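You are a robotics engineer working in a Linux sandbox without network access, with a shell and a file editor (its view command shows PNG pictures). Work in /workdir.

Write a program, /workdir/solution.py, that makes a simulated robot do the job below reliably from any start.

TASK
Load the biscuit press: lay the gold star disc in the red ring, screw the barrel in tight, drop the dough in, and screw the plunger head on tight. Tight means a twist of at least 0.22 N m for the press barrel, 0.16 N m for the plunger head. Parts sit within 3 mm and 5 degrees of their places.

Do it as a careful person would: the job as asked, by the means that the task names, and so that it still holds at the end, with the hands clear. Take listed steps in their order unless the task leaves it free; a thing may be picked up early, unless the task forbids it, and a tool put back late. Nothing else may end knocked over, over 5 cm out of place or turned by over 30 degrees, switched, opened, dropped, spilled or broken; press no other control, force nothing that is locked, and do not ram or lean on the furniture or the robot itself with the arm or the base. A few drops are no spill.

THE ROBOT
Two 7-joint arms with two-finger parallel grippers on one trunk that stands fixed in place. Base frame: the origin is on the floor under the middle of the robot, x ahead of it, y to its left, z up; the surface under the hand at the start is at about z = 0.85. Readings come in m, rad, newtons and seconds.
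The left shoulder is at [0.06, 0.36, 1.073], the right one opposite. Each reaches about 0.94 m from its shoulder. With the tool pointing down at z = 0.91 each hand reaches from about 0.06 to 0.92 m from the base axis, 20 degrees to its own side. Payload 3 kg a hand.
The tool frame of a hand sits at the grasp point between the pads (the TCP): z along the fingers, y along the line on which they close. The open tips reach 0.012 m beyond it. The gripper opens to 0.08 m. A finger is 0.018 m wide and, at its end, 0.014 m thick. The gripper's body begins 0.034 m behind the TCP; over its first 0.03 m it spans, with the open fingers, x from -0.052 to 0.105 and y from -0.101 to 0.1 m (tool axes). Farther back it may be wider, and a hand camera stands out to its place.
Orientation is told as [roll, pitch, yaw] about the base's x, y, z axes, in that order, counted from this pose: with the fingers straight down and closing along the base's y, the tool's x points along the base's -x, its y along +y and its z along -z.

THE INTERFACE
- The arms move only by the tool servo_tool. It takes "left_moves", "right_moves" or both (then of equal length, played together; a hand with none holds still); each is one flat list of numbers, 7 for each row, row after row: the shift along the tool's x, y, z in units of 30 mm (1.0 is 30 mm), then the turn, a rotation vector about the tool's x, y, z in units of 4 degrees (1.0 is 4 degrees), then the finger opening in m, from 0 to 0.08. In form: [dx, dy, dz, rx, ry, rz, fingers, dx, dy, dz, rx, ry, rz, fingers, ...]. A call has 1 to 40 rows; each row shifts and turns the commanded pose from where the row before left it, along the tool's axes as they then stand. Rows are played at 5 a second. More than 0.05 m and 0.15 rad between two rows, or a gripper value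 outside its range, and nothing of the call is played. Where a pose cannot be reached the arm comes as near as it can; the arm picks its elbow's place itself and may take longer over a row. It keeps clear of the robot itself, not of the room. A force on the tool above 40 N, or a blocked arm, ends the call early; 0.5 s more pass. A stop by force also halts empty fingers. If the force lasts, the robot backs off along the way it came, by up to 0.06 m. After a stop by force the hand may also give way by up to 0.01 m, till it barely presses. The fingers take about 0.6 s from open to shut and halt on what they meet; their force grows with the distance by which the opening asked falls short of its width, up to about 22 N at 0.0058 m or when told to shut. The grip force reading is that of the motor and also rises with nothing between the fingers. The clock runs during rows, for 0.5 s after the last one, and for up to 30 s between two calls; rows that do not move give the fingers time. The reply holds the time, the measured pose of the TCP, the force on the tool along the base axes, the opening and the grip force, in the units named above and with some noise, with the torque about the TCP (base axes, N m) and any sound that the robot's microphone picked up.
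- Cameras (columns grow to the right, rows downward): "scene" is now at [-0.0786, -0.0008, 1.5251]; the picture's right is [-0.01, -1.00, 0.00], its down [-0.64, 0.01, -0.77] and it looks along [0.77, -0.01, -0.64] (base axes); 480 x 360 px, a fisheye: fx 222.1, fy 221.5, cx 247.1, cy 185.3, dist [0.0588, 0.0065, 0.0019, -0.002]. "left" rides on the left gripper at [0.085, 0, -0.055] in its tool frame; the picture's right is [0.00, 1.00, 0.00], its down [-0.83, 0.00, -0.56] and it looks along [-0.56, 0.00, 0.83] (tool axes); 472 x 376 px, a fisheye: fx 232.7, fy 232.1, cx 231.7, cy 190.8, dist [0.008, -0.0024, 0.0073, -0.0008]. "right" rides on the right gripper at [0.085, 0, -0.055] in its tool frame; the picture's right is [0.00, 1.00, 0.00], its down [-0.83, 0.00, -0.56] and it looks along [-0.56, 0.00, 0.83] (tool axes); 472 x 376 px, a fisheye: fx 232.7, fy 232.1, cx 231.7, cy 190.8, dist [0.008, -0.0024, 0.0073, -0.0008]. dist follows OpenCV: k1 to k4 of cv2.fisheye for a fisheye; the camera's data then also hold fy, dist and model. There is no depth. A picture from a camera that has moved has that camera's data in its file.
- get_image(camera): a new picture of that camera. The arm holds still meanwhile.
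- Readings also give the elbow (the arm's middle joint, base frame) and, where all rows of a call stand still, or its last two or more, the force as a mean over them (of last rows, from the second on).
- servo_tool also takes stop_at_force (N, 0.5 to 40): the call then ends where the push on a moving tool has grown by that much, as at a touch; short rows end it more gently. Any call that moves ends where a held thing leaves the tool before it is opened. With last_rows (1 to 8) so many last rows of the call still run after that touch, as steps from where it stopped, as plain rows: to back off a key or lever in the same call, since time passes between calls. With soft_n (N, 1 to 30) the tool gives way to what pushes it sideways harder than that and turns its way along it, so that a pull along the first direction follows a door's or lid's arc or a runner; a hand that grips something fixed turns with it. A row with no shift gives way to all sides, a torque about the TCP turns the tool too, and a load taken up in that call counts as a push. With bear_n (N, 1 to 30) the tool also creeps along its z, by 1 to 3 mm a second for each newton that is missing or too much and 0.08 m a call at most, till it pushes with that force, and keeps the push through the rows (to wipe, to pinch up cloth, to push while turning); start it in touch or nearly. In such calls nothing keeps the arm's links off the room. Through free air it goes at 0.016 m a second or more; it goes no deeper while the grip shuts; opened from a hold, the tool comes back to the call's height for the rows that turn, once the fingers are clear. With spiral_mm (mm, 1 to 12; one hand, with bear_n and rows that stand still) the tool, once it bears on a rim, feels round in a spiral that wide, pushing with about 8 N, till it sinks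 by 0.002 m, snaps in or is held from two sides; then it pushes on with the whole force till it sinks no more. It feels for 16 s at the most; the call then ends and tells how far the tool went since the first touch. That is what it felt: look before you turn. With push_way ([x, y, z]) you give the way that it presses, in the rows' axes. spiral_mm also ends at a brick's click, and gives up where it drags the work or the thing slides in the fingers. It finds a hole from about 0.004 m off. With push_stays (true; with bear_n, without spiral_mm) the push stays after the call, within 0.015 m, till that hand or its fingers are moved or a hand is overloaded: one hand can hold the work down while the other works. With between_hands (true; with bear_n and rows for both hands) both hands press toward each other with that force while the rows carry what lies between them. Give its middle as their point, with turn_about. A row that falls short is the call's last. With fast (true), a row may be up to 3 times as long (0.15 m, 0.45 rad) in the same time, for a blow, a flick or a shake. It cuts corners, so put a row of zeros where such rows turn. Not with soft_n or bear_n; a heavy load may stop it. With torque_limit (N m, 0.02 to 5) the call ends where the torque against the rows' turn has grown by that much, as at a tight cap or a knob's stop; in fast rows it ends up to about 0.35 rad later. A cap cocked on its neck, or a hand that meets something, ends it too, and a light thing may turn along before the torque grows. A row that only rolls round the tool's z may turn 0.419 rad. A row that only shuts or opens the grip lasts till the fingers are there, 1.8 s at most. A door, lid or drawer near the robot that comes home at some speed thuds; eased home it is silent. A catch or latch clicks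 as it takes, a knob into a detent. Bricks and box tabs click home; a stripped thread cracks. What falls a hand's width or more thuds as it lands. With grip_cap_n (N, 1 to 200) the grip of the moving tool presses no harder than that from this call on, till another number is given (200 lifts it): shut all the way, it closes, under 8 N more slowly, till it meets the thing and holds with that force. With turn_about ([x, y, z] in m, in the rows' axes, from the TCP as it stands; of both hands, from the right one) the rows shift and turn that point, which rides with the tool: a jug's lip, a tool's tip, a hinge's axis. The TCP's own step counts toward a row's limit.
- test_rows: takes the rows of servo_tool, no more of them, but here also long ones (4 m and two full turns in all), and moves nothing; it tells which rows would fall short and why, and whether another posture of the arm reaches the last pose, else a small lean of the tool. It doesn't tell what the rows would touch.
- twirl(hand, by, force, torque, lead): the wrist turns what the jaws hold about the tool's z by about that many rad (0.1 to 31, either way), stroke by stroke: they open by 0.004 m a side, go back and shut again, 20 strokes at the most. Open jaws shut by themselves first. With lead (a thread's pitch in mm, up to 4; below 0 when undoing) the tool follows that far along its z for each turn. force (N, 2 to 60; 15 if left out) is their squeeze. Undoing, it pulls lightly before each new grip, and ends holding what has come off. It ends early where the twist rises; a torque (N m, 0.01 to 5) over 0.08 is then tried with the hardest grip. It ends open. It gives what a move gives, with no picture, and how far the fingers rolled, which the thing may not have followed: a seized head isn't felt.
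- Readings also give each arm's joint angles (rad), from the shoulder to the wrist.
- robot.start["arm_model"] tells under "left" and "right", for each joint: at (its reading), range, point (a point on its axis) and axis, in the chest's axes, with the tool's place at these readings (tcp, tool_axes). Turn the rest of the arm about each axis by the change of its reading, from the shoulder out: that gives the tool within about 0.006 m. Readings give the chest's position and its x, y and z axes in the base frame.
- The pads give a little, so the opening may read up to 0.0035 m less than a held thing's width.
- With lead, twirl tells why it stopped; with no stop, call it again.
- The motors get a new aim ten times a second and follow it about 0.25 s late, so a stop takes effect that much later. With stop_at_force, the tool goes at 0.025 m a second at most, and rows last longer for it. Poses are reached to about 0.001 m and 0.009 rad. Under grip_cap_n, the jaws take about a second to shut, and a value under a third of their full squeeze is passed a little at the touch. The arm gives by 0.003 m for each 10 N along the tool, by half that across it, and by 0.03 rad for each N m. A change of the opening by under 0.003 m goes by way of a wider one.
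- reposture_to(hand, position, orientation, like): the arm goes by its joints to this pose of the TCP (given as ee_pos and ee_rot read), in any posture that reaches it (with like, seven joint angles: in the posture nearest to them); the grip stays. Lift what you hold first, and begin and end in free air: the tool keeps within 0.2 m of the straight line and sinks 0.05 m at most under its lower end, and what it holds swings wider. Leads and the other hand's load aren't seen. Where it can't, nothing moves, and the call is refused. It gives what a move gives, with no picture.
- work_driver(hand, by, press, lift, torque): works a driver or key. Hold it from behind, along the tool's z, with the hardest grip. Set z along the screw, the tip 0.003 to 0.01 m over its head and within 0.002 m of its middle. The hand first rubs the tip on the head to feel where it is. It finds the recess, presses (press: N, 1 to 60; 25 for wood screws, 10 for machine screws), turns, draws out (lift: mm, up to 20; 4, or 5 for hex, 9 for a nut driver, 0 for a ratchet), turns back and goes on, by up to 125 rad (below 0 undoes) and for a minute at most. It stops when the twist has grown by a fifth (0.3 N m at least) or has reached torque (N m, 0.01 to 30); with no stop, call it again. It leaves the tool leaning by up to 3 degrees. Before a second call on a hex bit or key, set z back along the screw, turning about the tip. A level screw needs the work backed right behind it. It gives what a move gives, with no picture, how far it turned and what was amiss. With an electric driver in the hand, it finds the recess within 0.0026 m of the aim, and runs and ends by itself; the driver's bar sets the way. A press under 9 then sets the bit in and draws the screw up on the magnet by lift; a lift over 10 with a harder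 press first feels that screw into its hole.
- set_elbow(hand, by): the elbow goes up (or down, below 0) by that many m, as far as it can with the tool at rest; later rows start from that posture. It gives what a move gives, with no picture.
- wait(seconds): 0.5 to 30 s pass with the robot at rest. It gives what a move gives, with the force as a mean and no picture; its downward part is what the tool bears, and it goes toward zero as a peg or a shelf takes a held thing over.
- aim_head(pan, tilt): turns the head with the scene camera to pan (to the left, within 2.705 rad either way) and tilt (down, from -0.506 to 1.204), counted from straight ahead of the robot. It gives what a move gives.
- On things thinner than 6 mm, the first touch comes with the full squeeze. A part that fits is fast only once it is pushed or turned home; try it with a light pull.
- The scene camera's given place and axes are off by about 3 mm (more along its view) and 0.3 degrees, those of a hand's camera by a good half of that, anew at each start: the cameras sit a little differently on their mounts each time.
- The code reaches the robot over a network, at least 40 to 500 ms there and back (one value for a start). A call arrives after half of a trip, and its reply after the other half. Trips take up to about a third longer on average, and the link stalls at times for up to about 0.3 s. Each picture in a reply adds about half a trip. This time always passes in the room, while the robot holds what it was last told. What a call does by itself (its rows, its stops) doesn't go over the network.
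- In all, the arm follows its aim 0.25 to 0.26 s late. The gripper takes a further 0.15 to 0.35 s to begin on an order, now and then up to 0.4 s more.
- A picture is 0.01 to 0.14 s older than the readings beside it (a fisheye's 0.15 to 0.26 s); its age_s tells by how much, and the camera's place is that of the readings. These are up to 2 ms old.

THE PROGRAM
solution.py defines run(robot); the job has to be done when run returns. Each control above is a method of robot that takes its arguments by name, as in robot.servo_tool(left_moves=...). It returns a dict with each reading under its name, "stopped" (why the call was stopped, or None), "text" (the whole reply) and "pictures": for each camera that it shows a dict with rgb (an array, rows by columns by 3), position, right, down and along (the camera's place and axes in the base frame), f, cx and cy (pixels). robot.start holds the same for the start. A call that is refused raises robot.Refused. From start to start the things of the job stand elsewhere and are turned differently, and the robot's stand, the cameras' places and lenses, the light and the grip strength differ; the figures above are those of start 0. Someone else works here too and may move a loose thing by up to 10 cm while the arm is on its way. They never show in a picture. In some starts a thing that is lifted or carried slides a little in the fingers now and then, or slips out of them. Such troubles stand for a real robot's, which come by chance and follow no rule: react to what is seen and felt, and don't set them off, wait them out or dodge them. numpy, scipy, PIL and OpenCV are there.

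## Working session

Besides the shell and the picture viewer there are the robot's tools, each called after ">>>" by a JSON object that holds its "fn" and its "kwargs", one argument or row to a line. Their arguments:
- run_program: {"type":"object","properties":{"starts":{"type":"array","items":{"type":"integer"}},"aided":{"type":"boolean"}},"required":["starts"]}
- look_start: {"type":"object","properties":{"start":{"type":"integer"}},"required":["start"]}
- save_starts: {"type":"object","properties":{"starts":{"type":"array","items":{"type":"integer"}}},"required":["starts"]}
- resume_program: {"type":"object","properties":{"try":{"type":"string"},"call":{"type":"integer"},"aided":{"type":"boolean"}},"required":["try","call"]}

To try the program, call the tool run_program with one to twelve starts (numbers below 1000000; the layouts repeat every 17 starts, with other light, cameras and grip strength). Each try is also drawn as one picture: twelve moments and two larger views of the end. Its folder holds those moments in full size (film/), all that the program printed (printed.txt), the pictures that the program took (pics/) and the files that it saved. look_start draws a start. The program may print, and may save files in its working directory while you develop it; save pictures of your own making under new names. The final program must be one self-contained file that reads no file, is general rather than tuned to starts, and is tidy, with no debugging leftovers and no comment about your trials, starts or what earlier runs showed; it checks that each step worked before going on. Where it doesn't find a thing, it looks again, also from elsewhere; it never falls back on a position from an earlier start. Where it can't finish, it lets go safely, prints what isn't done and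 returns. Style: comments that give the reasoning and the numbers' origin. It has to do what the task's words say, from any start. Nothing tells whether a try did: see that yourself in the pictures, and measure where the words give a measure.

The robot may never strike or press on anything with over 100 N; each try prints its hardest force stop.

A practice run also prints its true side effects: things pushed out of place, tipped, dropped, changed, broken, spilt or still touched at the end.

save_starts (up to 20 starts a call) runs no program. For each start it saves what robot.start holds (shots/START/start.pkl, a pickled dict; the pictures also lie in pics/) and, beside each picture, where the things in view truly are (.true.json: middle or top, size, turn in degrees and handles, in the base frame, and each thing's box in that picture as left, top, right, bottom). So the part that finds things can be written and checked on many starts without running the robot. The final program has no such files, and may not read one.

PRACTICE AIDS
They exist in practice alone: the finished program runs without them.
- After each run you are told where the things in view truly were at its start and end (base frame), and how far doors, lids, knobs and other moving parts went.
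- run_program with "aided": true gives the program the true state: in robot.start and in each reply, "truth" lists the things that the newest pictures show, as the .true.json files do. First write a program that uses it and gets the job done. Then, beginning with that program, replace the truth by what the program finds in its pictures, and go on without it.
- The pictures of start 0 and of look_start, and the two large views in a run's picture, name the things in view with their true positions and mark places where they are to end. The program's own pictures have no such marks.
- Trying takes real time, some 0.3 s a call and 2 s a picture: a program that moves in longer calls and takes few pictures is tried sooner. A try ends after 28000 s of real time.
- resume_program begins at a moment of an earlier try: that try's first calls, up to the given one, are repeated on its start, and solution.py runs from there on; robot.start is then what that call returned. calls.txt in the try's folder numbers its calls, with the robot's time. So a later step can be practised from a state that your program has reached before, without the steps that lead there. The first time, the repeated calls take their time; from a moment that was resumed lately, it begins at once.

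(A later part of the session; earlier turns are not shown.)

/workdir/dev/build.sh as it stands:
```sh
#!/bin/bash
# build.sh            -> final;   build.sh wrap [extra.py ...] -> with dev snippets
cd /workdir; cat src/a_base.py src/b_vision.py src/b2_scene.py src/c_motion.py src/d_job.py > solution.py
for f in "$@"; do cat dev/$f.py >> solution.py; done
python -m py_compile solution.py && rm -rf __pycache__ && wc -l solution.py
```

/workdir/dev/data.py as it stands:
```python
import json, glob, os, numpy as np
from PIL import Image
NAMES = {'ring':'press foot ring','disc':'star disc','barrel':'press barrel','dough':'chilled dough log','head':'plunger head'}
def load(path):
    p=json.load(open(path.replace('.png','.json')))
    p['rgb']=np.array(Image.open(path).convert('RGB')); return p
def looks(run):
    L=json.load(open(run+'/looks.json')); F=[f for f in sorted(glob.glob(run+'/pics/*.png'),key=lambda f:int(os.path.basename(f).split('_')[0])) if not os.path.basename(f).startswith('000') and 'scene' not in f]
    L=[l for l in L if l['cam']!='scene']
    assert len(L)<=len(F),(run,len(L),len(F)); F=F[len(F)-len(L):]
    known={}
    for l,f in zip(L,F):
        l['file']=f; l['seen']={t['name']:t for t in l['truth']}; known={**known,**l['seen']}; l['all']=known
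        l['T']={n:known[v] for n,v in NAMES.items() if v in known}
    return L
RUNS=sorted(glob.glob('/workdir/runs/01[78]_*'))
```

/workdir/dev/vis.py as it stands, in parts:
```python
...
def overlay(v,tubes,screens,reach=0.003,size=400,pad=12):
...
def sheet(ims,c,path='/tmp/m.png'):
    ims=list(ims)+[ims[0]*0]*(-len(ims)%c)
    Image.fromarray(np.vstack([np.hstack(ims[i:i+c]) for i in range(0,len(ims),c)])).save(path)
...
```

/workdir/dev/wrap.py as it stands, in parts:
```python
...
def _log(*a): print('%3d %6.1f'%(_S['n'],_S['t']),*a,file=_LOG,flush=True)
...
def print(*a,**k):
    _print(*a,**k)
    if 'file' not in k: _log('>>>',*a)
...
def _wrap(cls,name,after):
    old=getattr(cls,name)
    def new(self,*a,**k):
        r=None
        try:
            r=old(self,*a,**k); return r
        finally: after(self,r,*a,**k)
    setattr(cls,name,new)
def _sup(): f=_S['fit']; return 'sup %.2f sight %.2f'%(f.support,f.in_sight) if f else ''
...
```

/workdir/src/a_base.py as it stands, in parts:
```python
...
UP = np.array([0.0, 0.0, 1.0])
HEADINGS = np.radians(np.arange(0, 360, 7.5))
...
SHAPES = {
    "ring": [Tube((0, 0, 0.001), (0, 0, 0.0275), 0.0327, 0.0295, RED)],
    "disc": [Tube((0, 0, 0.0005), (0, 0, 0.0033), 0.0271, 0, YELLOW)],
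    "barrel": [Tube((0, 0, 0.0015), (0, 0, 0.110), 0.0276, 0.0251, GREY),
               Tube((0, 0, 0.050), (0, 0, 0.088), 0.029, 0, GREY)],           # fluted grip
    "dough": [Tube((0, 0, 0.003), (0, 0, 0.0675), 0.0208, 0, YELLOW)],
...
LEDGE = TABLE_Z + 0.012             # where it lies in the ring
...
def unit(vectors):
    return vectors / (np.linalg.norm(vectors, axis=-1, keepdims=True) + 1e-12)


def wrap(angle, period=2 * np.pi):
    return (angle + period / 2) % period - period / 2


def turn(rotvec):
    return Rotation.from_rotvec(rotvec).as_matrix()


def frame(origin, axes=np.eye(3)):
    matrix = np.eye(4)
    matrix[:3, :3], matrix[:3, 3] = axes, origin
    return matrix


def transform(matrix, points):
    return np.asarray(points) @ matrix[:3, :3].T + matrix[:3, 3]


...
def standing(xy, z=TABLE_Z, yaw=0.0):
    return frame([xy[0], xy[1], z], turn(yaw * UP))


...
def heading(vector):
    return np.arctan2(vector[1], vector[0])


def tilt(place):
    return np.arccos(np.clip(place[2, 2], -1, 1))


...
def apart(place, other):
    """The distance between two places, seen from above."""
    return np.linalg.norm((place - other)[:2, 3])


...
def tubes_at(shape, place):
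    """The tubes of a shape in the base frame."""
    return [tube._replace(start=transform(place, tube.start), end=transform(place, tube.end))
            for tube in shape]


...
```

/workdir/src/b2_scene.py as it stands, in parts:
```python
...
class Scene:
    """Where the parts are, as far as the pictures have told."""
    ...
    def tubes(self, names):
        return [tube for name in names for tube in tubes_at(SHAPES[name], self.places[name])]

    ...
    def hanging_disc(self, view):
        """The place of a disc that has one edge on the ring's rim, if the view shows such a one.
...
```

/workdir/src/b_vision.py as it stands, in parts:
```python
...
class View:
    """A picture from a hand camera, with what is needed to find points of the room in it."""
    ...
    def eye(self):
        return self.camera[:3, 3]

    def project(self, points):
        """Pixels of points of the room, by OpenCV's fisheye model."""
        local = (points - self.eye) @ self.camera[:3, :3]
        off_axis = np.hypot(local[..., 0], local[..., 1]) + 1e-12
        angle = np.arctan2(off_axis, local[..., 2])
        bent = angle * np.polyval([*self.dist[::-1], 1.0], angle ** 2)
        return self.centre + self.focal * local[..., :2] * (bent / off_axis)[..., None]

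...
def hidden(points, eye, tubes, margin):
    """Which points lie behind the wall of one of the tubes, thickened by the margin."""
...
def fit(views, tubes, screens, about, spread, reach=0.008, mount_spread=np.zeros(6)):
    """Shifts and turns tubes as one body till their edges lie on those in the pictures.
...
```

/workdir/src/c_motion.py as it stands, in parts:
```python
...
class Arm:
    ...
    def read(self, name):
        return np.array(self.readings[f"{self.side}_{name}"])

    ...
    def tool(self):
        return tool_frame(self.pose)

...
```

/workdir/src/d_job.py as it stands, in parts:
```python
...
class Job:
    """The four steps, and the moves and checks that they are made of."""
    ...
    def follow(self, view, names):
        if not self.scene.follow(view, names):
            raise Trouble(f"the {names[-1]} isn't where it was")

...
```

>>> {"fn": "run_program", "kwargs": {
  "starts": [100,101,102,103,104,105,106,107,108,109,110,111]
}}

```text
start 100: the program ran to its end; ended at 562 s after 273 calls; force stops 0; side effects: none; picture: runs/035_start100/film.png
truly, at the start (base frame, m): press foot ring middle [0.613, 0.022, 0.863], turned -5.0 degrees; star disc middle [0.547, 0.256, 0.873], turned -120.0 degrees; chilled dough log middle [0.559, -0.14, 0.885], turned 19.0 degrees; press barrel middle [0.709, 0.048, 0.905], turned -89.0 degrees; plunger head middle [0.695, -0.125, 0.902], turned 21.0 degrees; flower disc middle [0.583, 0.318, 0.873], turned -120.0 degrees; ribbon disc middle [0.51, 0.194, 0.873], turned -120.0 degrees; disc stand middle [0.547, 0.256, 0.861], turned -120.0 degrees; dough dish middle [0.518, -0.035, 0.857], turned -90.0 degrees; drying cloth middle [0.852, 0.238, 0.851]
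truly, at the end (base frame, m): press foot ring middle [0.604, 0.126, 0.863], turned 7.0 degrees; press barrel middle [0.604, 0.126, 0.92], turned -150.0 degrees; plunger head middle [0.604, 0.126, 1.016], turned 26.0 degrees; flower disc middle [0.583, 0.318, 0.873], turned -120.0 degrees; disc stand middle [0.547, 0.256, 0.861], turned -120.0 degrees; ribbon disc middle [0.51, 0.194, 0.873], turned -120.0 degrees
Done: lay the star disc in the ring.
Done: screw the barrel in tight.
Looking again, because the dough isn't where it was.
Done: drop the dough in.
Done: screw the plunger head on tight.

start 101: the program ran to its end; ended at 726 s after 356 calls; force stops 1, the hardest at 40 N; side effects: none; picture: runs/035_start101/film.png
truly, at the start (base frame, m): press foot ring middle [0.758, 0.043, 0.863], turned 5.0 degrees; star disc middle [0.662, 0.267, 0.873], turned -87.0 degrees; chilled dough log middle [0.569, 0.205, 0.885], turned -27.0 degrees; press barrel middle [0.618, 0.1, 0.905], turned -52.0 degrees; plunger head middle [0.779, -0.127, 0.902], turned -61.0 degrees; flower disc middle [0.658, 0.339, 0.873], turned -87.0 degrees; disc stand middle [0.662, 0.267, 0.861], turned -87.0 degrees; ribbon disc middle [0.666, 0.195, 0.873], turned -87.0 degrees; dough dish middle [0.618, -0.035, 0.857], turned -90.0 degrees
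truly, at the end (base frame, m): press foot ring middle [0.604, -0.146, 0.863], turned -44.0 degrees; star disc middle [0.604, -0.145, 0.863], turned -140.0 degrees; chilled dough log middle [0.605, -0.141, 0.9], turned -71.0 degrees; press barrel middle [0.604, -0.146, 0.92], turned -139.0 degrees; plunger head middle [0.604, -0.146, 1.016], turned 2.0 degrees; flower disc middle [0.658, 0.339, 0.873], turned -87.0 degrees; disc stand middle [0.662, 0.267, 0.861], turned -87.0 degrees; ribbon disc middle [0.666, 0.195, 0.873], turned -87.0 degrees
Looking again, because the hand met something on its way down to the disc.
Looking again, because the hand met something on its way down to the disc.
Looking again, because the hand met something on its way down to the disc.
Looking again, because the hand met something on its way down to the disc.
Done: lay the star disc in the ring.
Done: screw the barrel in tight.
Done: drop the dough in.
Done: screw the plunger head on tight.

start 102: the program ran to its end; ended at 539 s after 259 calls; force stops 0; side effects: none; picture: runs/035_start102/film.png
truly, at the start (base frame, m): press foot ring middle [0.621, 0.069, 0.863], turned -72.0 degrees; star disc middle [0.644, 0.274, 0.873], turned -89.0 degrees; chilled dough log middle [0.717, -0.154, 0.885], turned -179.0 degrees; press barrel middle [0.559, -0.193, 0.905], turned -160.0 degrees; plunger head middle [0.746, -0.034, 0.902], turned 75.0 degrees; dough dish middle [0.568, -0.035, 0.857], turned -90.0 degrees; ribbon disc middle [0.645, 0.202, 0.873], turned -89.0 degrees; disc stand middle [0.644, 0.274, 0.861], turned -89.0 degrees; flower disc middle [0.643, 0.346, 0.873], turned -89.0 degrees; pastry brush middle [0.87, -0.35, 0.855],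 turned -78.0 degrees
truly, at the end (base frame, m): press foot ring middle [0.633, 0.056, 0.863], turned -155.0 degrees; press barrel middle [0.633, 0.056, 0.92], turned 128.0 degrees; plunger head middle [0.633, 0.056, 1.016], turned 3.0 degrees; flower disc middle [0.643, 0.346, 0.873], turned -89.0 degrees; disc stand middle [0.644, 0.274, 0.861], turned -89.0 degrees; ribbon disc middle [0.645, 0.202, 0.873], turned -89.0 degrees
Done: lay the star disc in the ring.
Done: screw the barrel in tight.
Done: drop the dough in.
Done: screw the plunger head on tight.

start 103: the program ran to its end; ended at 542 s after 270 calls; force stops 1, the hardest at 40 N; side effects: none; picture: runs/035_start103/film.png
truly, at the start (base frame, m): press foot ring middle [0.751, 0.005, 0.863], turned 150.0 degrees; star disc middle [0.732, 0.207, 0.873], turned -89.0 degrees; chilled dough log middle [0.563, -0.04, 0.885], turned 102.0 degrees; press barrel middle [0.621, 0.038, 0.905], turned -18.0 degrees; plunger head middle [0.727, -0.207, 0.902], turned -158.0 degrees; flower disc middle [0.731, 0.279, 0.873], turned -89.0 degrees; disc stand middle [0.732, 0.207, 0.861], turned -89.0 degrees; ribbon disc middle [0.734, 0.135, 0.873], turned -89.0 degrees; dough dish middle [0.618, -0.085, 0.857], turned -90.0 degrees
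truly, at the end (base frame, m): press foot ring middle [0.604, 0.138, 0.863], turned -9.0 degrees; press barrel middle [0.604, 0.138, 0.92], turned -72.0 degrees; plunger head middle [0.604, 0.138, 1.016], turned -154.0 degrees; flower disc middle [0.731, 0.279, 0.873], turned -89.0 degrees
Done: lay the star disc in the ring.
Done: screw the barrel in tight.
Done: drop the dough in.
Done: screw the plunger head on tight.

start 104: the program ran to its end; ended at 513 s after 258 calls; force stops 1, the hardest at 40 N; side effects: none; picture: runs/035_start104/film.png
truly, at the start (base frame, m): press foot ring middle [0.644, -0.033, 0.863], turned -2.0 degrees; star disc middle [0.61, 0.159, 0.873], turned -76.0 degrees; chilled dough log middle [0.684, -0.371, 0.885], turned -58.0 degrees; press barrel middle [0.715, -0.122, 0.905], turned 127.0 degrees; plunger head middle [0.813, -0.298, 0.902], turned -112.0 degrees; ribbon disc middle [0.627, 0.089, 0.873], turned -76.0 degrees; dough dish middle [0.618, -0.135, 0.857], turned -90.0 degrees; disc stand middle [0.61, 0.159, 0.861], turned -76.0 degrees; flower disc middle [0.592, 0.229, 0.873], turned -76.0 degrees
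truly, at the end (base frame, m): press foot ring middle [0.653, -0.03, 0.863], turned -67.0 degrees; star disc middle [0.653, -0.029, 0.863], turned 175.0 degrees; chilled dough log middle [0.651, -0.027, 0.9], turned -31.0 degrees; press barrel middle [0.653, -0.03, 0.92], turned 64.0 degrees; plunger head middle [0.653, -0.03, 1.016], turned -178.0 degrees; flower disc middle [0.592, 0.229, 0.873], turned -76.0 degrees; disc stand middle [0.61, 0.159, 0.861], turned -76.0 degrees; dough dish middle [0.618, -0.135, 0.857], turned -90.0 degrees
Done: lay the star disc in the ring.
Done: screw the barrel in tight.
Done: drop the dough in.
Done: screw the plunger head on tight.

start 105: the program ran to its end; ended at 1122 s after 437 calls; force stops 0; side effects: none; picture: runs/035_start105/film.png
truly, at the start (base frame, m): press foot ring middle [0.649, 0.037, 0.863], turned -63.0 degrees; star disc middle [0.712, 0.215, 0.873], turned -78.0 degrees; chilled dough log middle [0.744, -0.138, 0.885], turned 85.0 degrees; press barrel middle [0.717, -0.059, 0.905], turned -6.0 degrees; plunger head middle [0.591, 0.138, 0.902], turned 177.0 degrees; flower disc middle [0.697, 0.286, 0.873], turned -78.0 degrees; disc stand middle [0.712, 0.215, 0.861], turned -78.0 degrees; ribbon disc middle [0.728, 0.145, 0.873], turned -78.0 degrees; dough dish middle [0.618, -0.085, 0.857], turned -90.0 degrees; pastry brush middle [0.92, -0.4, 0.855], turned -78.0 degrees
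truly, at the end (base frame, m): press foot ring middle [0.646, 0.026, 0.863], turned -118.0 degrees; press barrel middle [0.646, 0.026, 0.92], turned -88.0 degrees; plunger head middle [0.724, 0.141, 0.883], turned -39.0 degrees; flower disc middle [0.697, 0.286, 0.873], turned -78.0 degrees; disc stand middle [0.712, 0.215, 0.861], turned -78.0 degrees
Done: lay the star disc in the ring.
Done: screw the barrel in tight.
Looking again, because the dough isn't where it was.
Looking again, because the right hand didn't get there (stopped in row 10 (right hand): the held thing left the tool; the commanded pose is now the measured one).
Done: drop the dough in.
Looking again, because the left hand didn't get there (stopped in row 12 (left hand): the held thing left the tool; the commanded pose is now the measured one).
Looking again, because the head can't be found.
Looking again, because the head can't be found.
Looking again, because the head can't be found.
Looking again, because the head can't be found.
Looking again, because the head can't be found.
Looking again, because the head can't be found.
Looking again, because the head can't be found.
Looking again, because the head can't be found.
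Looking again, because the head can't be found.
Not done: screw the plunger head on tight.

start 106: the program ran to its end; ended at 599 s after 291 calls; force stops 0; side effects: none; picture: runs/035_start106/film.png
truly, at the start (base frame, m): press foot ring middle [0.659, -0.227, 0.863], turned 6.0 degrees; star disc middle [0.598, 0.186, 0.873], turned -75.0 degrees; chilled dough log middle [0.545, -0.049, 0.885], turned -133.0 degrees; press barrel middle [0.636, 0.02, 0.905], turned 68.0 degrees; plunger head middle [0.73, -0.02, 0.902], turned -168.0 degrees; flower disc middle [0.58, 0.256, 0.873], turned -75.0 degrees; disc stand middle [0.598, 0.186, 0.861], turned -75.0 degrees; dough dish middle [0.554, -0.116, 0.857], turned -85.0 degrees; ribbon disc middle [0.617, 0.117, 0.873], turned -75.0 degrees; pastry brush middle [0.87, -0.4, 0.855], turned -78.0 degrees; tapered steel bowl middle [0.91, -0.08, 0.88], turned -90.0 degrees; drying cloth middle [0.902, 0.189, 0.851]
truly, at the end (base frame, m): press foot ring middle [0.56, 0.033, 0.863], turned 93.0 degrees; press barrel middle [0.56, 0.033, 0.92], turned 3.0 degrees; plunger head middle [0.56, 0.033, 1.016], turned 180.0 degrees; flower disc middle [0.58, 0.256, 0.873], turned -75.0 degrees; disc stand middle [0.598, 0.186, 0.861], turned -75.0 degrees; dough dish middle [0.554, -0.116, 0.857], turned -85.0 degrees; ribbon disc middle [0.617, 0.117, 0.873], turned -75.0 degrees
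Done: lay the star disc in the ring.
Looking again, because the barrel isn't where it was.
Done: lay the star disc in the ring.
Done: screw the barrel in tight.
Done: drop the dough in.
Done: screw the plunger head on tight.

start 107: the program ran to its end; ended at 773 s after 310 calls; force stops 0; side effects: none; picture: runs/035_start107/film.png
truly, at the start (base frame, m): press foot ring middle [0.626, -0.08, 0.863], turned 53.0 degrees; star disc middle [0.599, 0.113, 0.873], turned -96.0 degrees; chilled dough log middle [0.499, 0.134, 0.885], turned 48.0 degrees; press barrel middle [0.67, -0.268, 0.905], turned 164.0 degrees; plunger head middle [0.52, -0.325, 0.902], turned 22.0 degrees; flower disc middle [0.607, 0.185, 0.873], turned -96.0 degrees; ribbon disc middle [0.591, 0.042, 0.873], turned -96.0 degrees; disc stand middle [0.599, 0.113, 0.861], turned -96.0 degrees; dough dish middle [0.518, -0.185, 0.857], turned -90.0 degrees; drying cloth middle [0.852, 0.088, 0.851]
truly, at the end (base frame, m): press foot ring middle [0.653, -0.127, 0.863], turned 53.0 degrees; star disc middle [0.653, -0.128, 0.863], turned -86.0 degrees; chilled dough log middle [0.499, 0.134, 0.885], turned 48.0 degrees; press barrel middle [0.67, -0.268, 0.905], turned 164.0 degrees; plunger head middle [0.52, -0.325, 0.902], turned 22.0 degrees; dough dish middle [0.518, -0.185, 0.857], turned -90.0 degrees; flower disc middle [0.607, 0.185, 0.873], turned -96.0 degrees
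Looking again, because the hand met something on its way down to the disc.
Looking again, because the disc didn't lie flat in the ring.
Looking again, because the disc didn't lie flat in the ring.
Looking again, because the disc didn't lie flat in the ring.
Looking again, because the disc didn't lie flat in the ring.
Looking again, because the disc didn't lie flat in the ring.
Looking again, because the disc didn't lie flat in the ring.
Looking again, because the disc didn't lie flat in the ring.
Looking again, because the disc didn't lie flat in the ring.
Looking again, because the disc didn't lie flat in the ring.
Looking again, because the disc didn't lie flat in the ring.
Looking again, because the disc didn't lie flat in the ring.
Not done: lay the star disc in the ring.
Not done: screw the barrel in tight.
Not done: drop the dough in.
Not done: screw the plunger head on tight.

start 108: the program ran to its end; ended at 664 s after 300 calls; force stops 0; side effects: none; picture: runs/035_start108/film.png
truly, at the start (base frame, m): press foot ring middle [0.626, -0.018, 0.863], turned 70.0 degrees; star disc middle [0.684, 0.149, 0.873], turned -85.0 degrees; chilled dough log middle [0.667, -0.225, 0.885], turned -83.0 degrees; press barrel middle [0.787, -0.143, 0.905], turned -21.0 degrees; plunger head middle [0.786, -0.265, 0.902], turned -156.0 degrees; dough dish middle [0.618, -0.135, 0.857], turned -90.0 degrees; flower disc middle [0.678, 0.221, 0.873], turned -85.0 degrees; disc stand middle [0.684, 0.149, 0.861], turned -85.0 degrees; ribbon disc middle [0.69, 0.077, 0.873], turned -85.0 degrees
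truly, at the end (base frame, m): press foot ring middle [0.642, -0.017, 0.863], turned 10.0 degrees; chilled dough log middle [0.639, -0.015, 0.9], turned -97.0 degrees; press barrel middle [0.642, -0.017, 0.92], turned -73.0 degrees; plunger head middle [0.642, -0.017, 1.016], turned -171.0 degrees; flower disc middle [0.678, 0.221, 0.873], turned -85.0 degrees; dough dish middle [0.618, -0.135, 0.857], turned -90.0 degrees
Done: lay the star disc in the ring.
Done: screw the barrel in tight.
Looking again, because the right hand didn't get there (stopped in row 9 (right hand): the held thing left the tool; the commanded pose is now the measured one).
Done: drop the dough in.
Done: screw the plunger head on tight.

start 109: the program ran to its end; ended at 644 s after 277 calls; force stops 0; side effects: none; picture: runs/035_start109/film.png
truly, at the start (base frame, m): press foot ring middle [0.791, -0.073, 0.863], turned -15.0 degrees; star disc middle [0.668, 0.306, 0.873], turned -78.0 degrees; chilled dough log middle [0.842, 0.08, 0.885], turned 139.0 degrees; press barrel middle [0.712, 0.129, 0.905], turned 12.0 degrees; plunger head middle [0.723, -0.179, 0.902], turned -123.0 degrees; ribbon disc middle [0.683, 0.235, 0.873], turned -78.0 degrees; disc stand middle [0.668, 0.306, 0.861], turned -78.0 degrees; flower disc middle [0.654, 0.376, 0.873], turned -78.0 degrees; dough dish middle [0.668, 0.015, 0.857], turned -90.0 degrees
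truly, at the end (base frame, m): press foot ring middle [0.653, -0.077, 0.863], turned 105.0 degrees; chilled dough log middle [0.653, -0.077, 0.9], turned 154.0 degrees; press barrel middle [0.653, -0.077, 0.92], turned -65.0 degrees; plunger head middle [0.653, -0.077, 1.016], turned -169.0 degrees; flower disc middle [0.654, 0.376, 0.873], turned -78.0 degrees; disc stand middle [0.668, 0.306, 0.861], turned -78.0 degrees; ribbon disc middle [0.683, 0.235, 0.873], turned -78.0 degrees
Looking again, because the ring isn't where it was.
Done: lay the star disc in the ring.
Done: screw the barrel in tight.
Done: drop the dough in.
Done: screw the plunger head on tight.

start 110: the program ran to its end; ended at 594 s after 296 calls; force stops 0; side effects: none; picture: runs/035_start110/film.png
truly, at the start (base frame, m): press foot ring middle [0.698, -0.072, 0.863], turned -1.0 degrees; star disc middle [0.598, 0.162, 0.873], turned -99.0 degrees; chilled dough log middle [0.48, 0.173, 0.885], turned -133.0 degrees; press barrel middle [0.492, 0.071, 0.905], turned 142.0 degrees; plunger head middle [0.592, -0.251, 0.902], turned -20.0 degrees; flower disc middle [0.609, 0.233, 0.873], turned -99.0 degrees; disc stand middle [0.598, 0.162, 0.861], turned -99.0 degrees; ribbon disc middle [0.587, 0.091, 0.873], turned -99.0 degrees; drying cloth middle [0.852, 0.238, 0.851]; dough dish middle [0.518, -0.035, 0.857], turned -90.0 degrees
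truly, at the end (base frame, m): press foot ring middle [0.612, -0.122, 0.863], turned -28.0 degrees; press barrel middle [0.612, -0.122, 0.92], turned 59.0 degrees; plunger head middle [0.612, -0.122, 1.016], turned 4.0 degrees; flower disc middle [0.609, 0.233, 0.873], turned -99.0 degrees; disc stand middle [0.598, 0.162, 0.861], turned -99.0 degrees; ribbon disc middle [0.587, 0.091, 0.873], turned -99.0 degrees
Done: lay the star disc in the ring.
Done: screw the barrel in tight.
Done: drop the dough in.
Looking again, because the right hand didn't get there (stopped in row 10 (right hand): the held thing left the tool; the commanded pose is now the measured one).
Done: screw the plunger head on tight.

start 111: the program ran to its end; ended at 593 s after 265 calls; force stops 0; side effects: none; picture: runs/035_start111/film.png
truly, at the start (base frame, m): press foot ring middle [0.654, 0.046, 0.863], turned 49.0 degrees; star disc middle [0.521, 0.17, 0.873], turned -69.0 degrees; chilled dough log middle [0.483, -0.006, 0.885], turned 63.0 degrees; press barrel middle [0.547, -0.266, 0.905], turned -63.0 degrees; plunger head middle [0.629, -0.159, 0.902], turned -67.0 degrees; ribbon disc middle [0.546, 0.102, 0.873], turned -69.0 degrees; flower disc middle [0.496, 0.237, 0.873], turned -69.0 degrees; disc stand middle [0.521, 0.17, 0.861], turned -69.0 degrees; dough dish middle [0.518, -0.135, 0.857], turned -90.0 degrees; pastry brush middle [0.82, -0.45, 0.855], turned -78.0 degrees; tapered steel bowl middle [0.86, -0.13, 0.88], turned -90.0 degrees; drying cloth middle [0.852, 0.139, 0.851]
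truly, at the end (base frame, m): press foot ring middle [0.654, 0.034, 0.863], turned 0.0 degrees; press barrel middle [0.654, 0.034, 0.92], turned -96.0 degrees; plunger head middle [0.654, 0.034, 1.016], turned 22.0 degrees; flower disc middle [0.496, 0.237, 0.873], turned -69.0 degrees; disc stand middle [0.521, 0.17, 0.861], turned -69.0 degrees; dough dish middle [0.518, -0.135, 0.857], turned -90.0 degrees; ribbon disc middle [0.546, 0.102, 0.873], turned -69.0 degrees
Done: lay the star disc in the ring.
Done: screw the barrel in tight.
Done: drop the dough in.
Done: screw the plunger head on tight.
```

```bash
cd /workdir && ls runs/035_start107 && ls runs/035_start107/pics | head -70 | tr '\n' ' ' && cat runs/035_start107/pics/$(ls runs/035_start107/pics | grep json | tail -1); sed -n 1,200p runs/035_start107/calls.txt | awk '{printf "%s:%s ",$1,substr($4,1,3)}'; echo; grep -il "force" runs/035_start101/*.txt
```

```text
calls.txt
film
film.png
pics
printed.txt
solution.py
000_left.json 000_left.png 000_right.json 000_right.png 000_scene.json 000_scene.png 003_left.json 003_left.png 006_left.json 006_left.png 010_right.json 010_right.png 012_right.json 012_right.png 016_left.json 016_left.png 019_left.json 019_left.png 021_left.json 021_left.png 027_right.json 027_right.png 029_right.json 029_right.png 032_right.json 032_right.png 038_left.json 038_left.png 040_left.json 040_left.png 044_right.json 044_right.png 046_right.json 046_right.png 050_left.json 050_left.png 054_left.json 054_left.png 060_left.json 060_left.png 062_left.json 062_left.png 067_right.json 067_right.png 069_right.json 069_right.png 073_left.json 073_left.png 076_left.json 076_left.png 081_left.json 081_left.png 083_left.json 083_left.png 085_left.json 085_left.png 091_left.json 091_left.png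 108_left.json 108_left.png 110_left.json 110_left.png 113_right.json 113_right.png 116_right.json 116_right.png 120_left.json 120_left.png 135_left.json 135_left.png {"position": [0.5835, -0.0698, 0.9999], "right": [0.6204, 0.7843, 0.0016], "down": [0.6483, -0.5139, 0.5618], "along": [0.4414, -0.3475, -0.8272], "f": 232.7, "cx": 231.7, "cy": 190.8, "fy": 232.1, "dist": [0.008, -0.0024, 0.0073, -0.0008], "model": "fisheye", "age_s": 0.228}1:ser 2:ser 3:get 4:ser 5:get 6:ser 7:ser 8:get 9:ser 10:get 11:ser 12:ser 13:get 14:ser 15:get 16:ser 17:get 18:ser 19:rep 20:ser 21:get 22:ser 23:get 24:ser 25:get 26:ser 27:rep 28:ser 29:get 30:ser 31:get 32:ser 33:ser 34:get 35:ser 36:get 37:ser 38:ser 39:get 40:ser 41:ser 42:get 43:ser 44:ser 45:ser 46:ser 47:get 48:ser 49:get 50:ser 51:rep 52:ser 53:get 54:ser 55:get 56:ser 57:ser 58:get 59:ser 60:ser 61:get 62:ser 63:ser 64:ser 65:get 66:ser 67:get 68:ser 69:get 70:ser 71:ser 72:ser 73:ser 74:get 75:ser 76:ser 77:rep 78:ser 79:ser 80:ser 81:ser 82:ser 83:ser 84:ser 85:ser 86:ser 87:ser 88:get 89:ser 90:get 91:ser 92:ser 93:get 94:ser 95:get 96:ser 97:ser 98:get 99:ser 100:ser 101:ser 102:ser 103:ser 104:ser 105:ser 106:ser 107:ser 108:ser 109:ser 110:ser 111:get 112:ser 113:get 114:ser 115:ser 116:get 117:ser 118:get 119:ser 120:ser 121:get 122:ser 123:ser 124:ser 125:ser 126:ser 127:ser 128:ser 129:ser 130:ser 131:ser 132:get 133:ser 134:get 135:ser 136:ser 137:get 138:ser 139:get 140:ser 141:ser 142:get 143:ser 144:ser 145:ser 146:ser 147:ser 148:ser 149:ser 150:ser 151:ser 152:ser 153:ser 154:ser 155:get 156:ser 157:get 158:ser 159:ser 160:get 161:ser 162:get 163:ser 164:ser 165:get 166:ser 167:ser 168:ser 169:ser 170:ser 171:ser 172:ser 173:ser 174:ser 175:ser 176:ser 177:ser 178:get 179:ser 180:get 181:ser 182:ser 183:get 184:ser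 185:get 186:ser 187:ser 188:get 189:ser 190:ser 191:ser 192:ser 193:ser 194:ser 195:ser 196:ser 197:ser 198:ser 199:get 200:ser 
```

View /workdir/runs/035_start105/film.png

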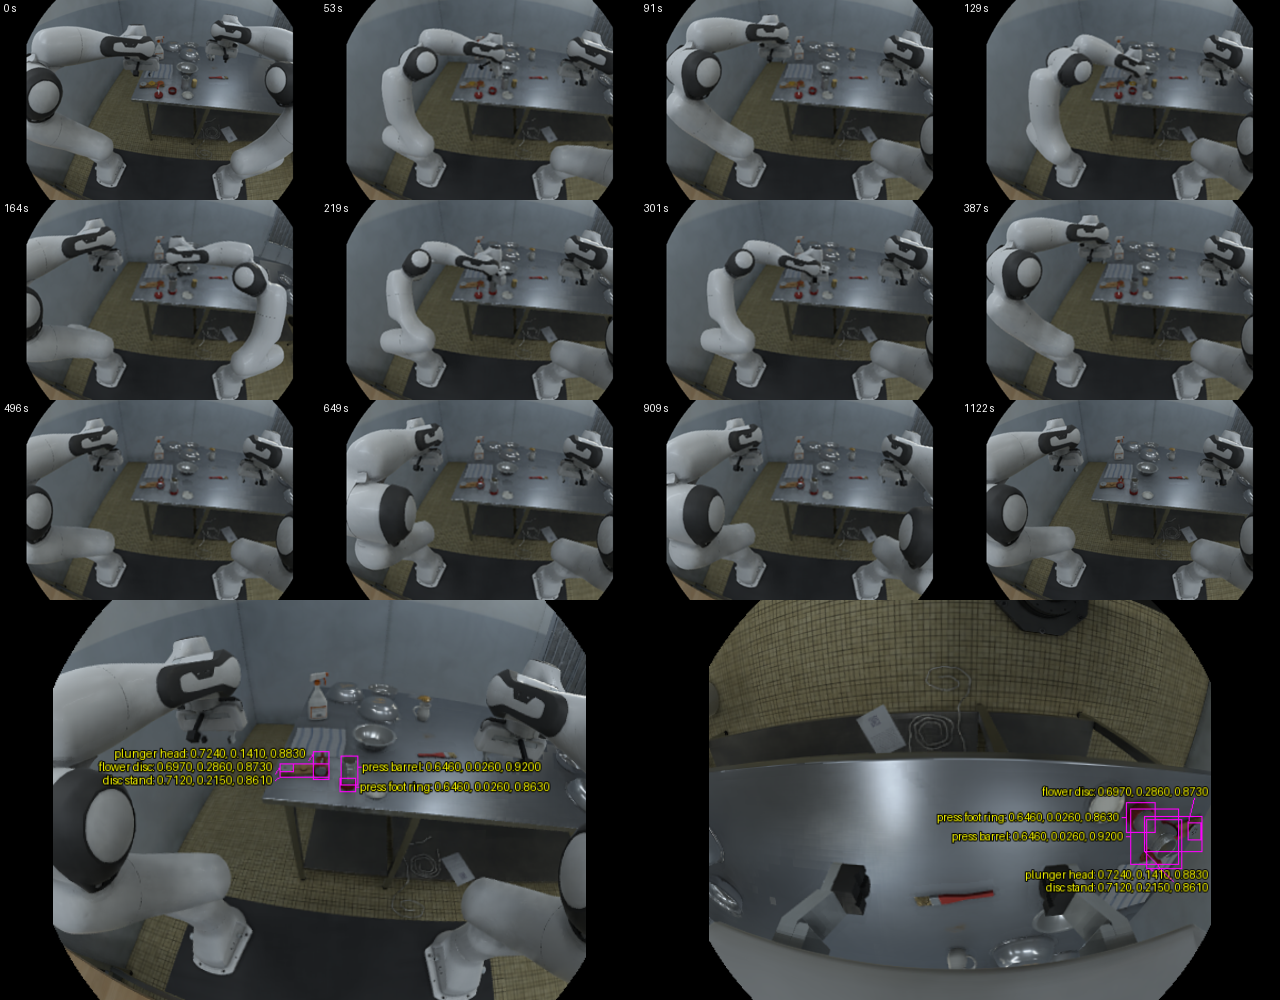

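```bash
cd /workdir/dev && cat >> vis.py <<'E'
_CAM=frame([.085,0,-.055],np.column_stack([[0,1,0],unit(np.array([-.83,0,-.56])),unit(np.array([-.56,0,.83]))]))
def pview(f,w=.08,mount=np.eye(4)):
    p=load(f); g=frame(p['position'],np.column_stack([unit(np.array(p[k])) for k in('right','down','along')]))
    return View(p,g@np.linalg.inv(_CAM),w,mount)
def pics(run): return [f for f in sorted(glob.glob('/workdir/runs/'+run+'/pics/*.png')) if '/000_' not in f]
def crop(v,c,r,size=400):
    uv=v.project(np.array([c])).ravel(); h=r*232/np.linalg.norm(np.array(c)-v.eye); s=size/(2*h)
    return cv2.warpAffine((np.clip(v.rgb/2.2,0,1)**0.7*255).astype(np.uint8),np.array([[s,0,size/2-s*uv[0]],[0,s,size/2-s*uv[1]]]),(size,size),flags=cv2.INTER_CUBIC)
E
cat > t_tmp.py <<'E'
from vis import *
F=pics('035_start105')[-10:]
ims=[crop(pview(f),[.724,.141,.883],.09) for f in [F[i] for i in(0,1,2,5)]]
for f in pics('035_start107'):
    v=pview(f)
    if v.tool[2,3]<.96 and int(f.split('/')[-1][:3])>85:
        xy=v.tool[:2,3]; sc=Scene(); sc.places={'ring':standing(xy)}; sc.follow(v,['ring']); sc.follow(v,['ring']); p=standing(sc.places['ring'][:2,3],LEDGE)
        g=fit([v],tubes_at(SHAPES['disc'],p),sc.tubes(['ring']),p,[0.002,0.002,0.0005,0,0,0],reach=0.004)
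        print(f[-14:],g.support,g.in_sight,(g.shift@p-p)[:3,3]*1000)
        if len(ims)<8: ims.append(overlay(v,tubes_at(SHAPES['disc'],g.shift@p),sc.tubes(['ring']),pad=25))
sheet(ims,4)
E
python t_tmp.py
```

```text
s/091_left.png 0.9062499999716798 0.5714285714285714 [-2.16  0.22 -0.43]
s/120_left.png 0.848484848459137 0.5892857142857143 [-1.62  0.29 -0.4 ]
s/147_left.png 0.878787878761249 0.5892857142857143 [-1.49  0.83 -0.39]
s/171_left.png 0.909090909063361 0.5892857142857143 [-1.31  0.54 -0.37]
s/197_left.png 0.8437499999736329 0.5714285714285714 [-1.58  0.51 -0.37]
s/222_left.png 0.9062499999716798 0.5714285714285714 [-1.66  0.68 -0.39]
s/245_left.png 0.8823529411505191 0.6071428571428571 [-1.81  0.48 -0.44]
s/270_left.png 0.9062499999716798 0.5714285714285714 [-1.76  0.57 -0.38]
s/293_left.png 0.9062499999716798 0.5714285714285714 [-1.79  0.58 -0.39]
s/317_left.png 0.939393939365473 0.5892857142857143 [-1.63  0.14 -0.4 ]
s/342_left.png 0.9062499999716798 0.5714285714285714 [-1.7   0.76 -0.39]
```

View /tmp/m.png

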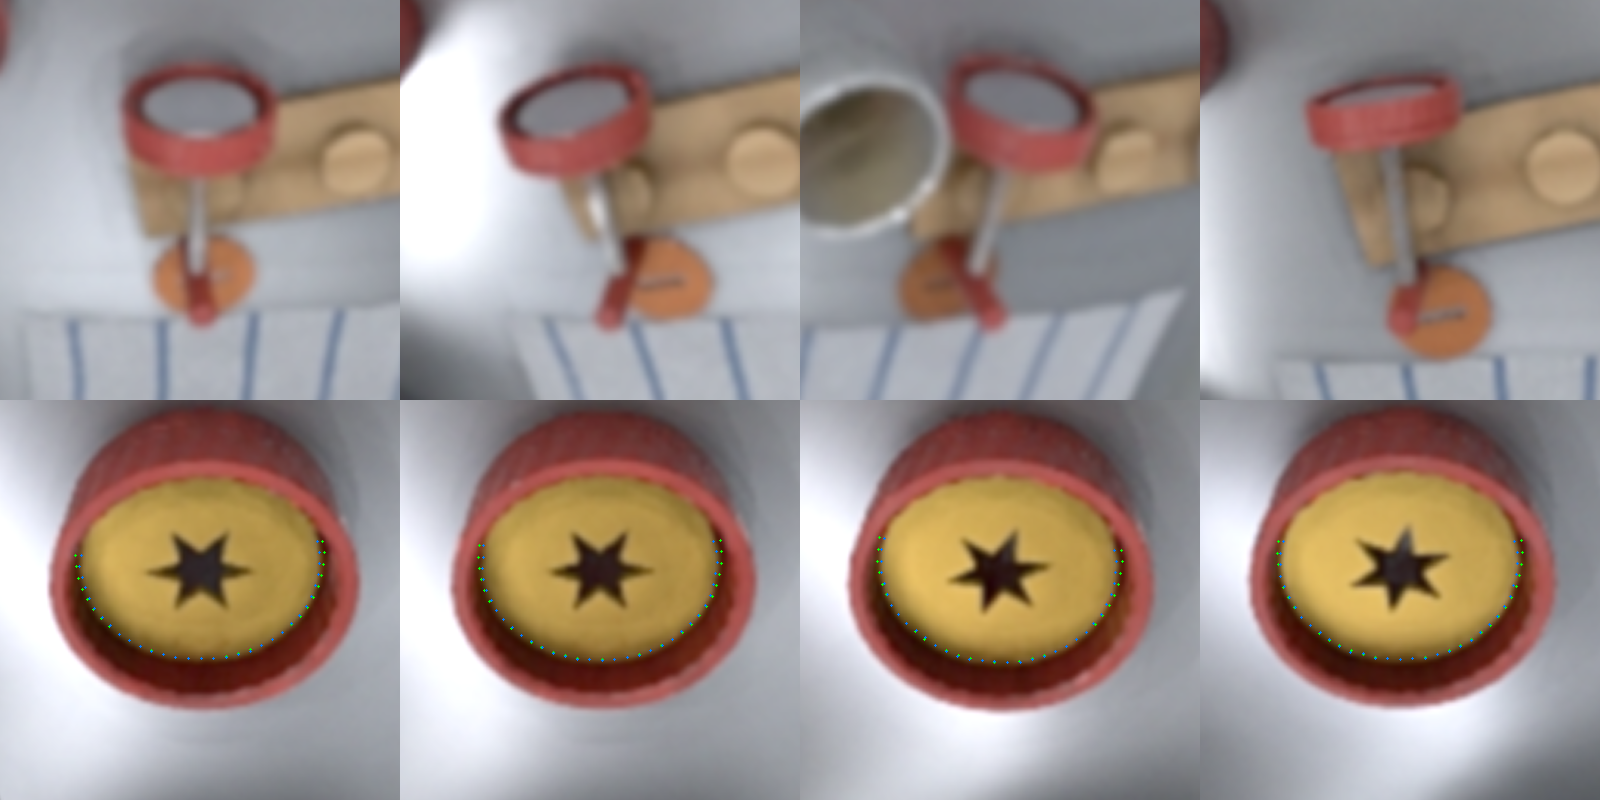

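```bash
cd /workdir/dev && cat > t_disc.py <<'E'
from vis import *
F=pics('035_start107'); g=lambda n:[f for f in F if '/%03d_'%n in f][0]
V=[pview(g(n)) for n in (16,19,21)]; pl=standing([.626,-.08])
fd=fit(V,tubes_at(SHAPES['ring'],pl),[],pl,[.01,.01,0,0,0,0],mount_spread=[0.002, 0.002, 0.003, 0.003, 0.003, 0.003]); M=fd.mount; print(fd.support,M[:3,3]*1000,(fd.shift@pl)[:2,3])
def test(v,sc,spread=[0.002,0.002,0.0005,0,0,0]):
    p=standing(sc.places['ring'][:2,3],LEDGE)
    f=fit([v],tubes_at(SHAPES['disc'],p),sc.tubes(['ring']),p,spread,reach=0.004); return f.support,apart(f.shift@p,p)*1000
def paint(pic,v,ring,disc):
    im=pic['rgb'].copy(); 
    def pts(place,r0,r1,z):
        a,r=np.meshgrid(np.linspace(0,2*np.pi,900),np.linspace(r0,r1,150)); return transform(place,np.stack([r*np.cos(a),r*np.sin(a),z+0*a],-1).reshape(-1,3))
    uv=np.round(v.project(pts(ring,0,.0295,.027))).astype(int); gold=np.percentile(im[uv[:,1],uv[:,0]],70,axis=0); im[uv[:,1],uv[:,0]]=(70,15,15)
    for z in (0,.0015,.003):
        P=pts(disc,.008,.0275,z); P=P[~hidden(P,v.eye,tubes_at(SHAPES['ring'],ring),0)]; uv=np.round(v.project(P)).astype(int); im[uv[:,1],uv[:,0]]=gold
    return {**pic,'rgb':im}
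ims=[]
for n in (91,120,147,171,197,222):
    v=pview(g(n),mount=M); sc=Scene(); sc.places={'ring':standing(v.tool[:2,3])}; sc.follow(v,['ring']); sc.follow(v,['ring'])
    print(n,np.array(test(v,sc)),np.array(test(v,sc,[.002,.002,.002,0,0,0])))
for c,z,t in ((.005,.021,.4),(.0035,.0195,.28)):
  out=[]
  for yaw in HEADINGS[::3]:
    d=standing(sc.places['ring'][:2,3],yaw=yaw)@frame((c,0,z),turn((0,-t,0)))
    w=View(paint(load(g(n)),v,sc.places['ring'],d),v.tool,.08,M); h=sc.hanging_disc(w)
    print('hang %.2f yaw %3d'%(t,np.degrees(yaw)),np.array(test(w,sc)),np.array(test(w,sc,[.002,.002,.002,0,0,0])),None if h is None else np.degrees([wrap(heading(h[:,2])-heading(d[:,2])),tilt(h)]))
    if t==.4 and len(ims)<16: ims.append(crop(w,sc.places['ring'][:3,3]+.02*UP,.045,200))
sheet(ims,8)
E
python t_disc.py
```

```text
0.897355455156402 [-0.26  1.22 -3.4 ] [ 0.63 -0.08]
91 [1.   0.75] [1.   1.03]
120 [1.   0.67] [1.  1.3]
147 [1.  0.6] [0.97 1.26]
171 [1.   0.69] [1.   1.04]
197 [1.  0.6] [1.   1.19]
222 [1.   0.62] [1.   0.88]
hang 0.40 yaw   0 [0.63 5.24] [0.62 4.56] [10.95 21.42]
hang 0.40 yaw  22 [0.72 5.25] [0.65 4.93] [11.09 20.7 ]
hang 0.40 yaw  45 [0.65 5.13] [0.62 5.11] [ 9.13 20.42]
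hang 0.40 yaw  67 [0.61 5.24] [0.59 5.04] [-0.71 22.4 ]
hang 0.40 yaw  90 [0.54 5.42] [0.56 4.47] [ 2.87 21.78]
hang 0.40 yaw 112 [0.54 5.56] [0.52 4.06] [ 0.84 22.22]
hang 0.40 yaw 135 [0.48 5.76] [0.52 4.77] [-2.1 21.9]
hang 0.40 yaw 157 [0.55 6.15] [0.59 4.65] [-2.28 22.12]
hang 0.40 yaw 180 [0.52 5.41] [0.53 3.96] [-2.13 21.94]
hang 0.40 yaw 202 [0.56 5.48] [0.52 4.56] [-3.03 22.02]
hang 0.40 yaw 225 [0.57 5.18] [0.59 4.98] [-6.77 20.79]
hang 0.40 yaw 247 [0.65 5.18] [0.62 5.18] [-7.29 21.01]
hang 0.40 yaw 270 [0.72 5.22] [0.68 4.92] [-7.76 21.42]
hang 0.40 yaw 292 [0.68 5.14] [0.67 4.39] [-7.66 22.12]
hang 0.40 yaw 315 [0.67 5.03] [0.64 3.51] [-21.12  21.38]
hang 0.40 yaw 337 [0.65 4.9 ] [0.65 3.58] [10.54 22.99]
hang 0.28 yaw   0 [0.47 3.9 ] [0.5  2.51] [16.06 17.65]
hang 0.28 yaw  22 [0.67 3.69] [0.6  3.11] [15.33 16.17]
hang 0.28 yaw  45 [0.72 3.19] [0.65 3.07] [13.81 15.54]
hang 0.28 yaw  67 [0.58 2.79] [0.58 2.79] [14.21 15.26]
hang 0.28 yaw  90 [0.54 2.58] [0.54 2.28] [ 2.75 16.86]
hang 0.28 yaw 112 [0.53 2.51] [0.56 2.03] [ 2.81 16.8 ]
hang 0.28 yaw 135 [0.54 3.19] [0.59 2.48] [-0.54 16.56]
hang 0.28 yaw 157 [0.45 2.82] [0.56 2.52] [-1.23 16.73]
hang 0.28 yaw 180 [0.53 2.46] [0.53 1.92] [-1.49 16.65]
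hang 0.28 yaw 202 [0.54 2.52] [0.56 2.35] [-10.97  15.59]
hang 0.28 yaw 225 [0.58 2.74] [0.58 2.76] [-11.61  15.89]
hang 0.28 yaw 247 [0.72 3.19] [0.65 3.09] [-25.09  14.07]
hang 0.28 yaw 270 [0.67 3.65] [0.62 3.13] [-11.8   16.66]
hang 0.28 yaw 292 [0.4  3.01] [0.36 2.11] [-9.94 18.06]
hang 0.28 yaw 315 [0.21 1.44] [0.32 1.68] [-7.14 20.63]
hang 0.28 yaw 337 [0.23 1.52] [0.33 1.41] [30.17 17.88]
```

View /tmp/m.png

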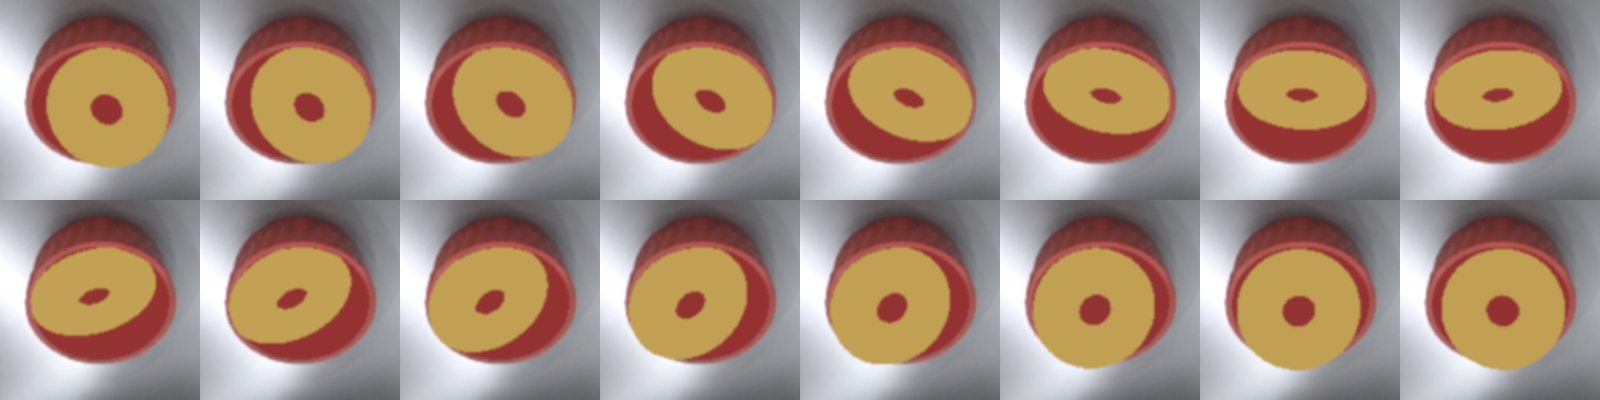

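```bash
cd /workdir && cat > dev/x_disc1.py <<'E'

_sl=Job.steps_left
Job.steps_left=lambda s:[x for x in _sl(s) if 'disc' in x[0]]
PATIENCE=4
_wrap(Scene,'disc_lies_flat',lambda s,r,v:_log('flat?',r,_sup(),_S['fit'].shift[:3,3]*1000))
_wrap(Arm,'settle',lambda s,r,p,w:_log('settle',p,s.pose-p,s.read('ft_force'),s.read('gripper_width')))
E
dev/build.sh wrap x_disc1
```

```text
1614 solution.py
```

>>> {"fn": "run_program", "kwargs": {
  "starts": [107,101],
  "aided": true
}}

```text
start 107: the program ran to its end; ended at 231 s after 101 calls; force stops 1, the hardest at 40 N; side effects: none; picture: runs/036_start107/film.png
truly, at the start (base frame, m): press foot ring middle [0.626, -0.08, 0.863], turned 53.0 degrees; star disc middle [0.599, 0.113, 0.873], turned -96.0 degrees; chilled dough log middle [0.499, 0.134, 0.885], turned 48.0 degrees; press barrel middle [0.67, -0.268, 0.905], turned 164.0 degrees; plunger head middle [0.52, -0.325, 0.902], turned 22.0 degrees; flower disc middle [0.607, 0.185, 0.873], turned -96.0 degrees; ribbon disc middle [0.591, 0.042, 0.873], turned -96.0 degrees; disc stand middle [0.599, 0.113, 0.861], turned -96.0 degrees; dough dish middle [0.518, -0.185, 0.857], turned -90.0 degrees; drying cloth middle [0.852, 0.088, 0.851]
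truly, at the end (base frame, m): press foot ring middle [0.633, -0.081, 0.863], turned 53.0 degrees; star disc middle [0.633, -0.081, 0.863], turned -90.0 degrees; chilled dough log middle [0.499, 0.134, 0.885], turned 48.0 degrees; press barrel middle [0.67, -0.268, 0.905], turned 164.0 degrees; plunger head middle [0.52, -0.325, 0.902], turned 22.0 degrees; dough dish middle [0.518, -0.185, 0.857], turned -90.0 degrees; flower disc middle [0.608, 0.186, 0.873], turned -96.0 degrees; disc stand middle [0.6, 0.115, 0.861], turned -96.0 degrees
Looking again, because the jaws didn't close on the disc as they should.
Looking again, because the disc didn't lie flat in the ring.
Done: lay the star disc in the ring.

start 101: the program ran to its end; ended at 122 s after 59 calls; force stops 0; side effects: none; picture: runs/036_start101/film.png
truly, at the start (base frame, m): press foot ring middle [0.758, 0.043, 0.863], turned 5.0 degrees; star disc middle [0.662, 0.267, 0.873], turned -87.0 degrees; chilled dough log middle [0.569, 0.205, 0.885], turned -27.0 degrees; press barrel middle [0.618, 0.1, 0.905], turned -52.0 degrees; plunger head middle [0.779, -0.127, 0.902], turned -61.0 degrees; flower disc middle [0.658, 0.339, 0.873], turned -87.0 degrees; disc stand middle [0.662, 0.267, 0.861], turned -87.0 degrees; ribbon disc middle [0.666, 0.195, 0.873], turned -87.0 degrees; dough dish middle [0.618, -0.035, 0.857], turned -90.0 degrees
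truly, at the end (base frame, m): press foot ring middle [0.589, -0.146, 0.863], turned 134.0 degrees; star disc middle [0.662, 0.267, 0.873], turned -87.0 degrees; chilled dough log middle [0.569, 0.205, 0.885], turned -27.0 degrees; press barrel middle [0.618, 0.1, 0.905], turned -52.0 degrees; plunger head middle [0.779, -0.127, 0.902], turned -61.0 degrees; dough dish middle [0.618, -0.035, 0.857], turned -90.0 degrees; pastry brush middle [0.92, -0.35, 0.855], turned -78.0 degrees; tapered steel bowl middle [0.96, -0.03, 0.88], turned -90.0 degrees
Looking again, because the left hand didn't get there (stopped in row 9 (left hand): the held thing left the tool; the commanded pose is now the measured one).
Looking again, because the left hand didn't get there (fell short).
Looking again, because the left hand didn't get there (fell short).
Looking again, because the left hand didn't get there (fell short).
A hand may not be clear, because the left hand didn't get there (fell short).
Not done: lay the star disc in the ring.
```

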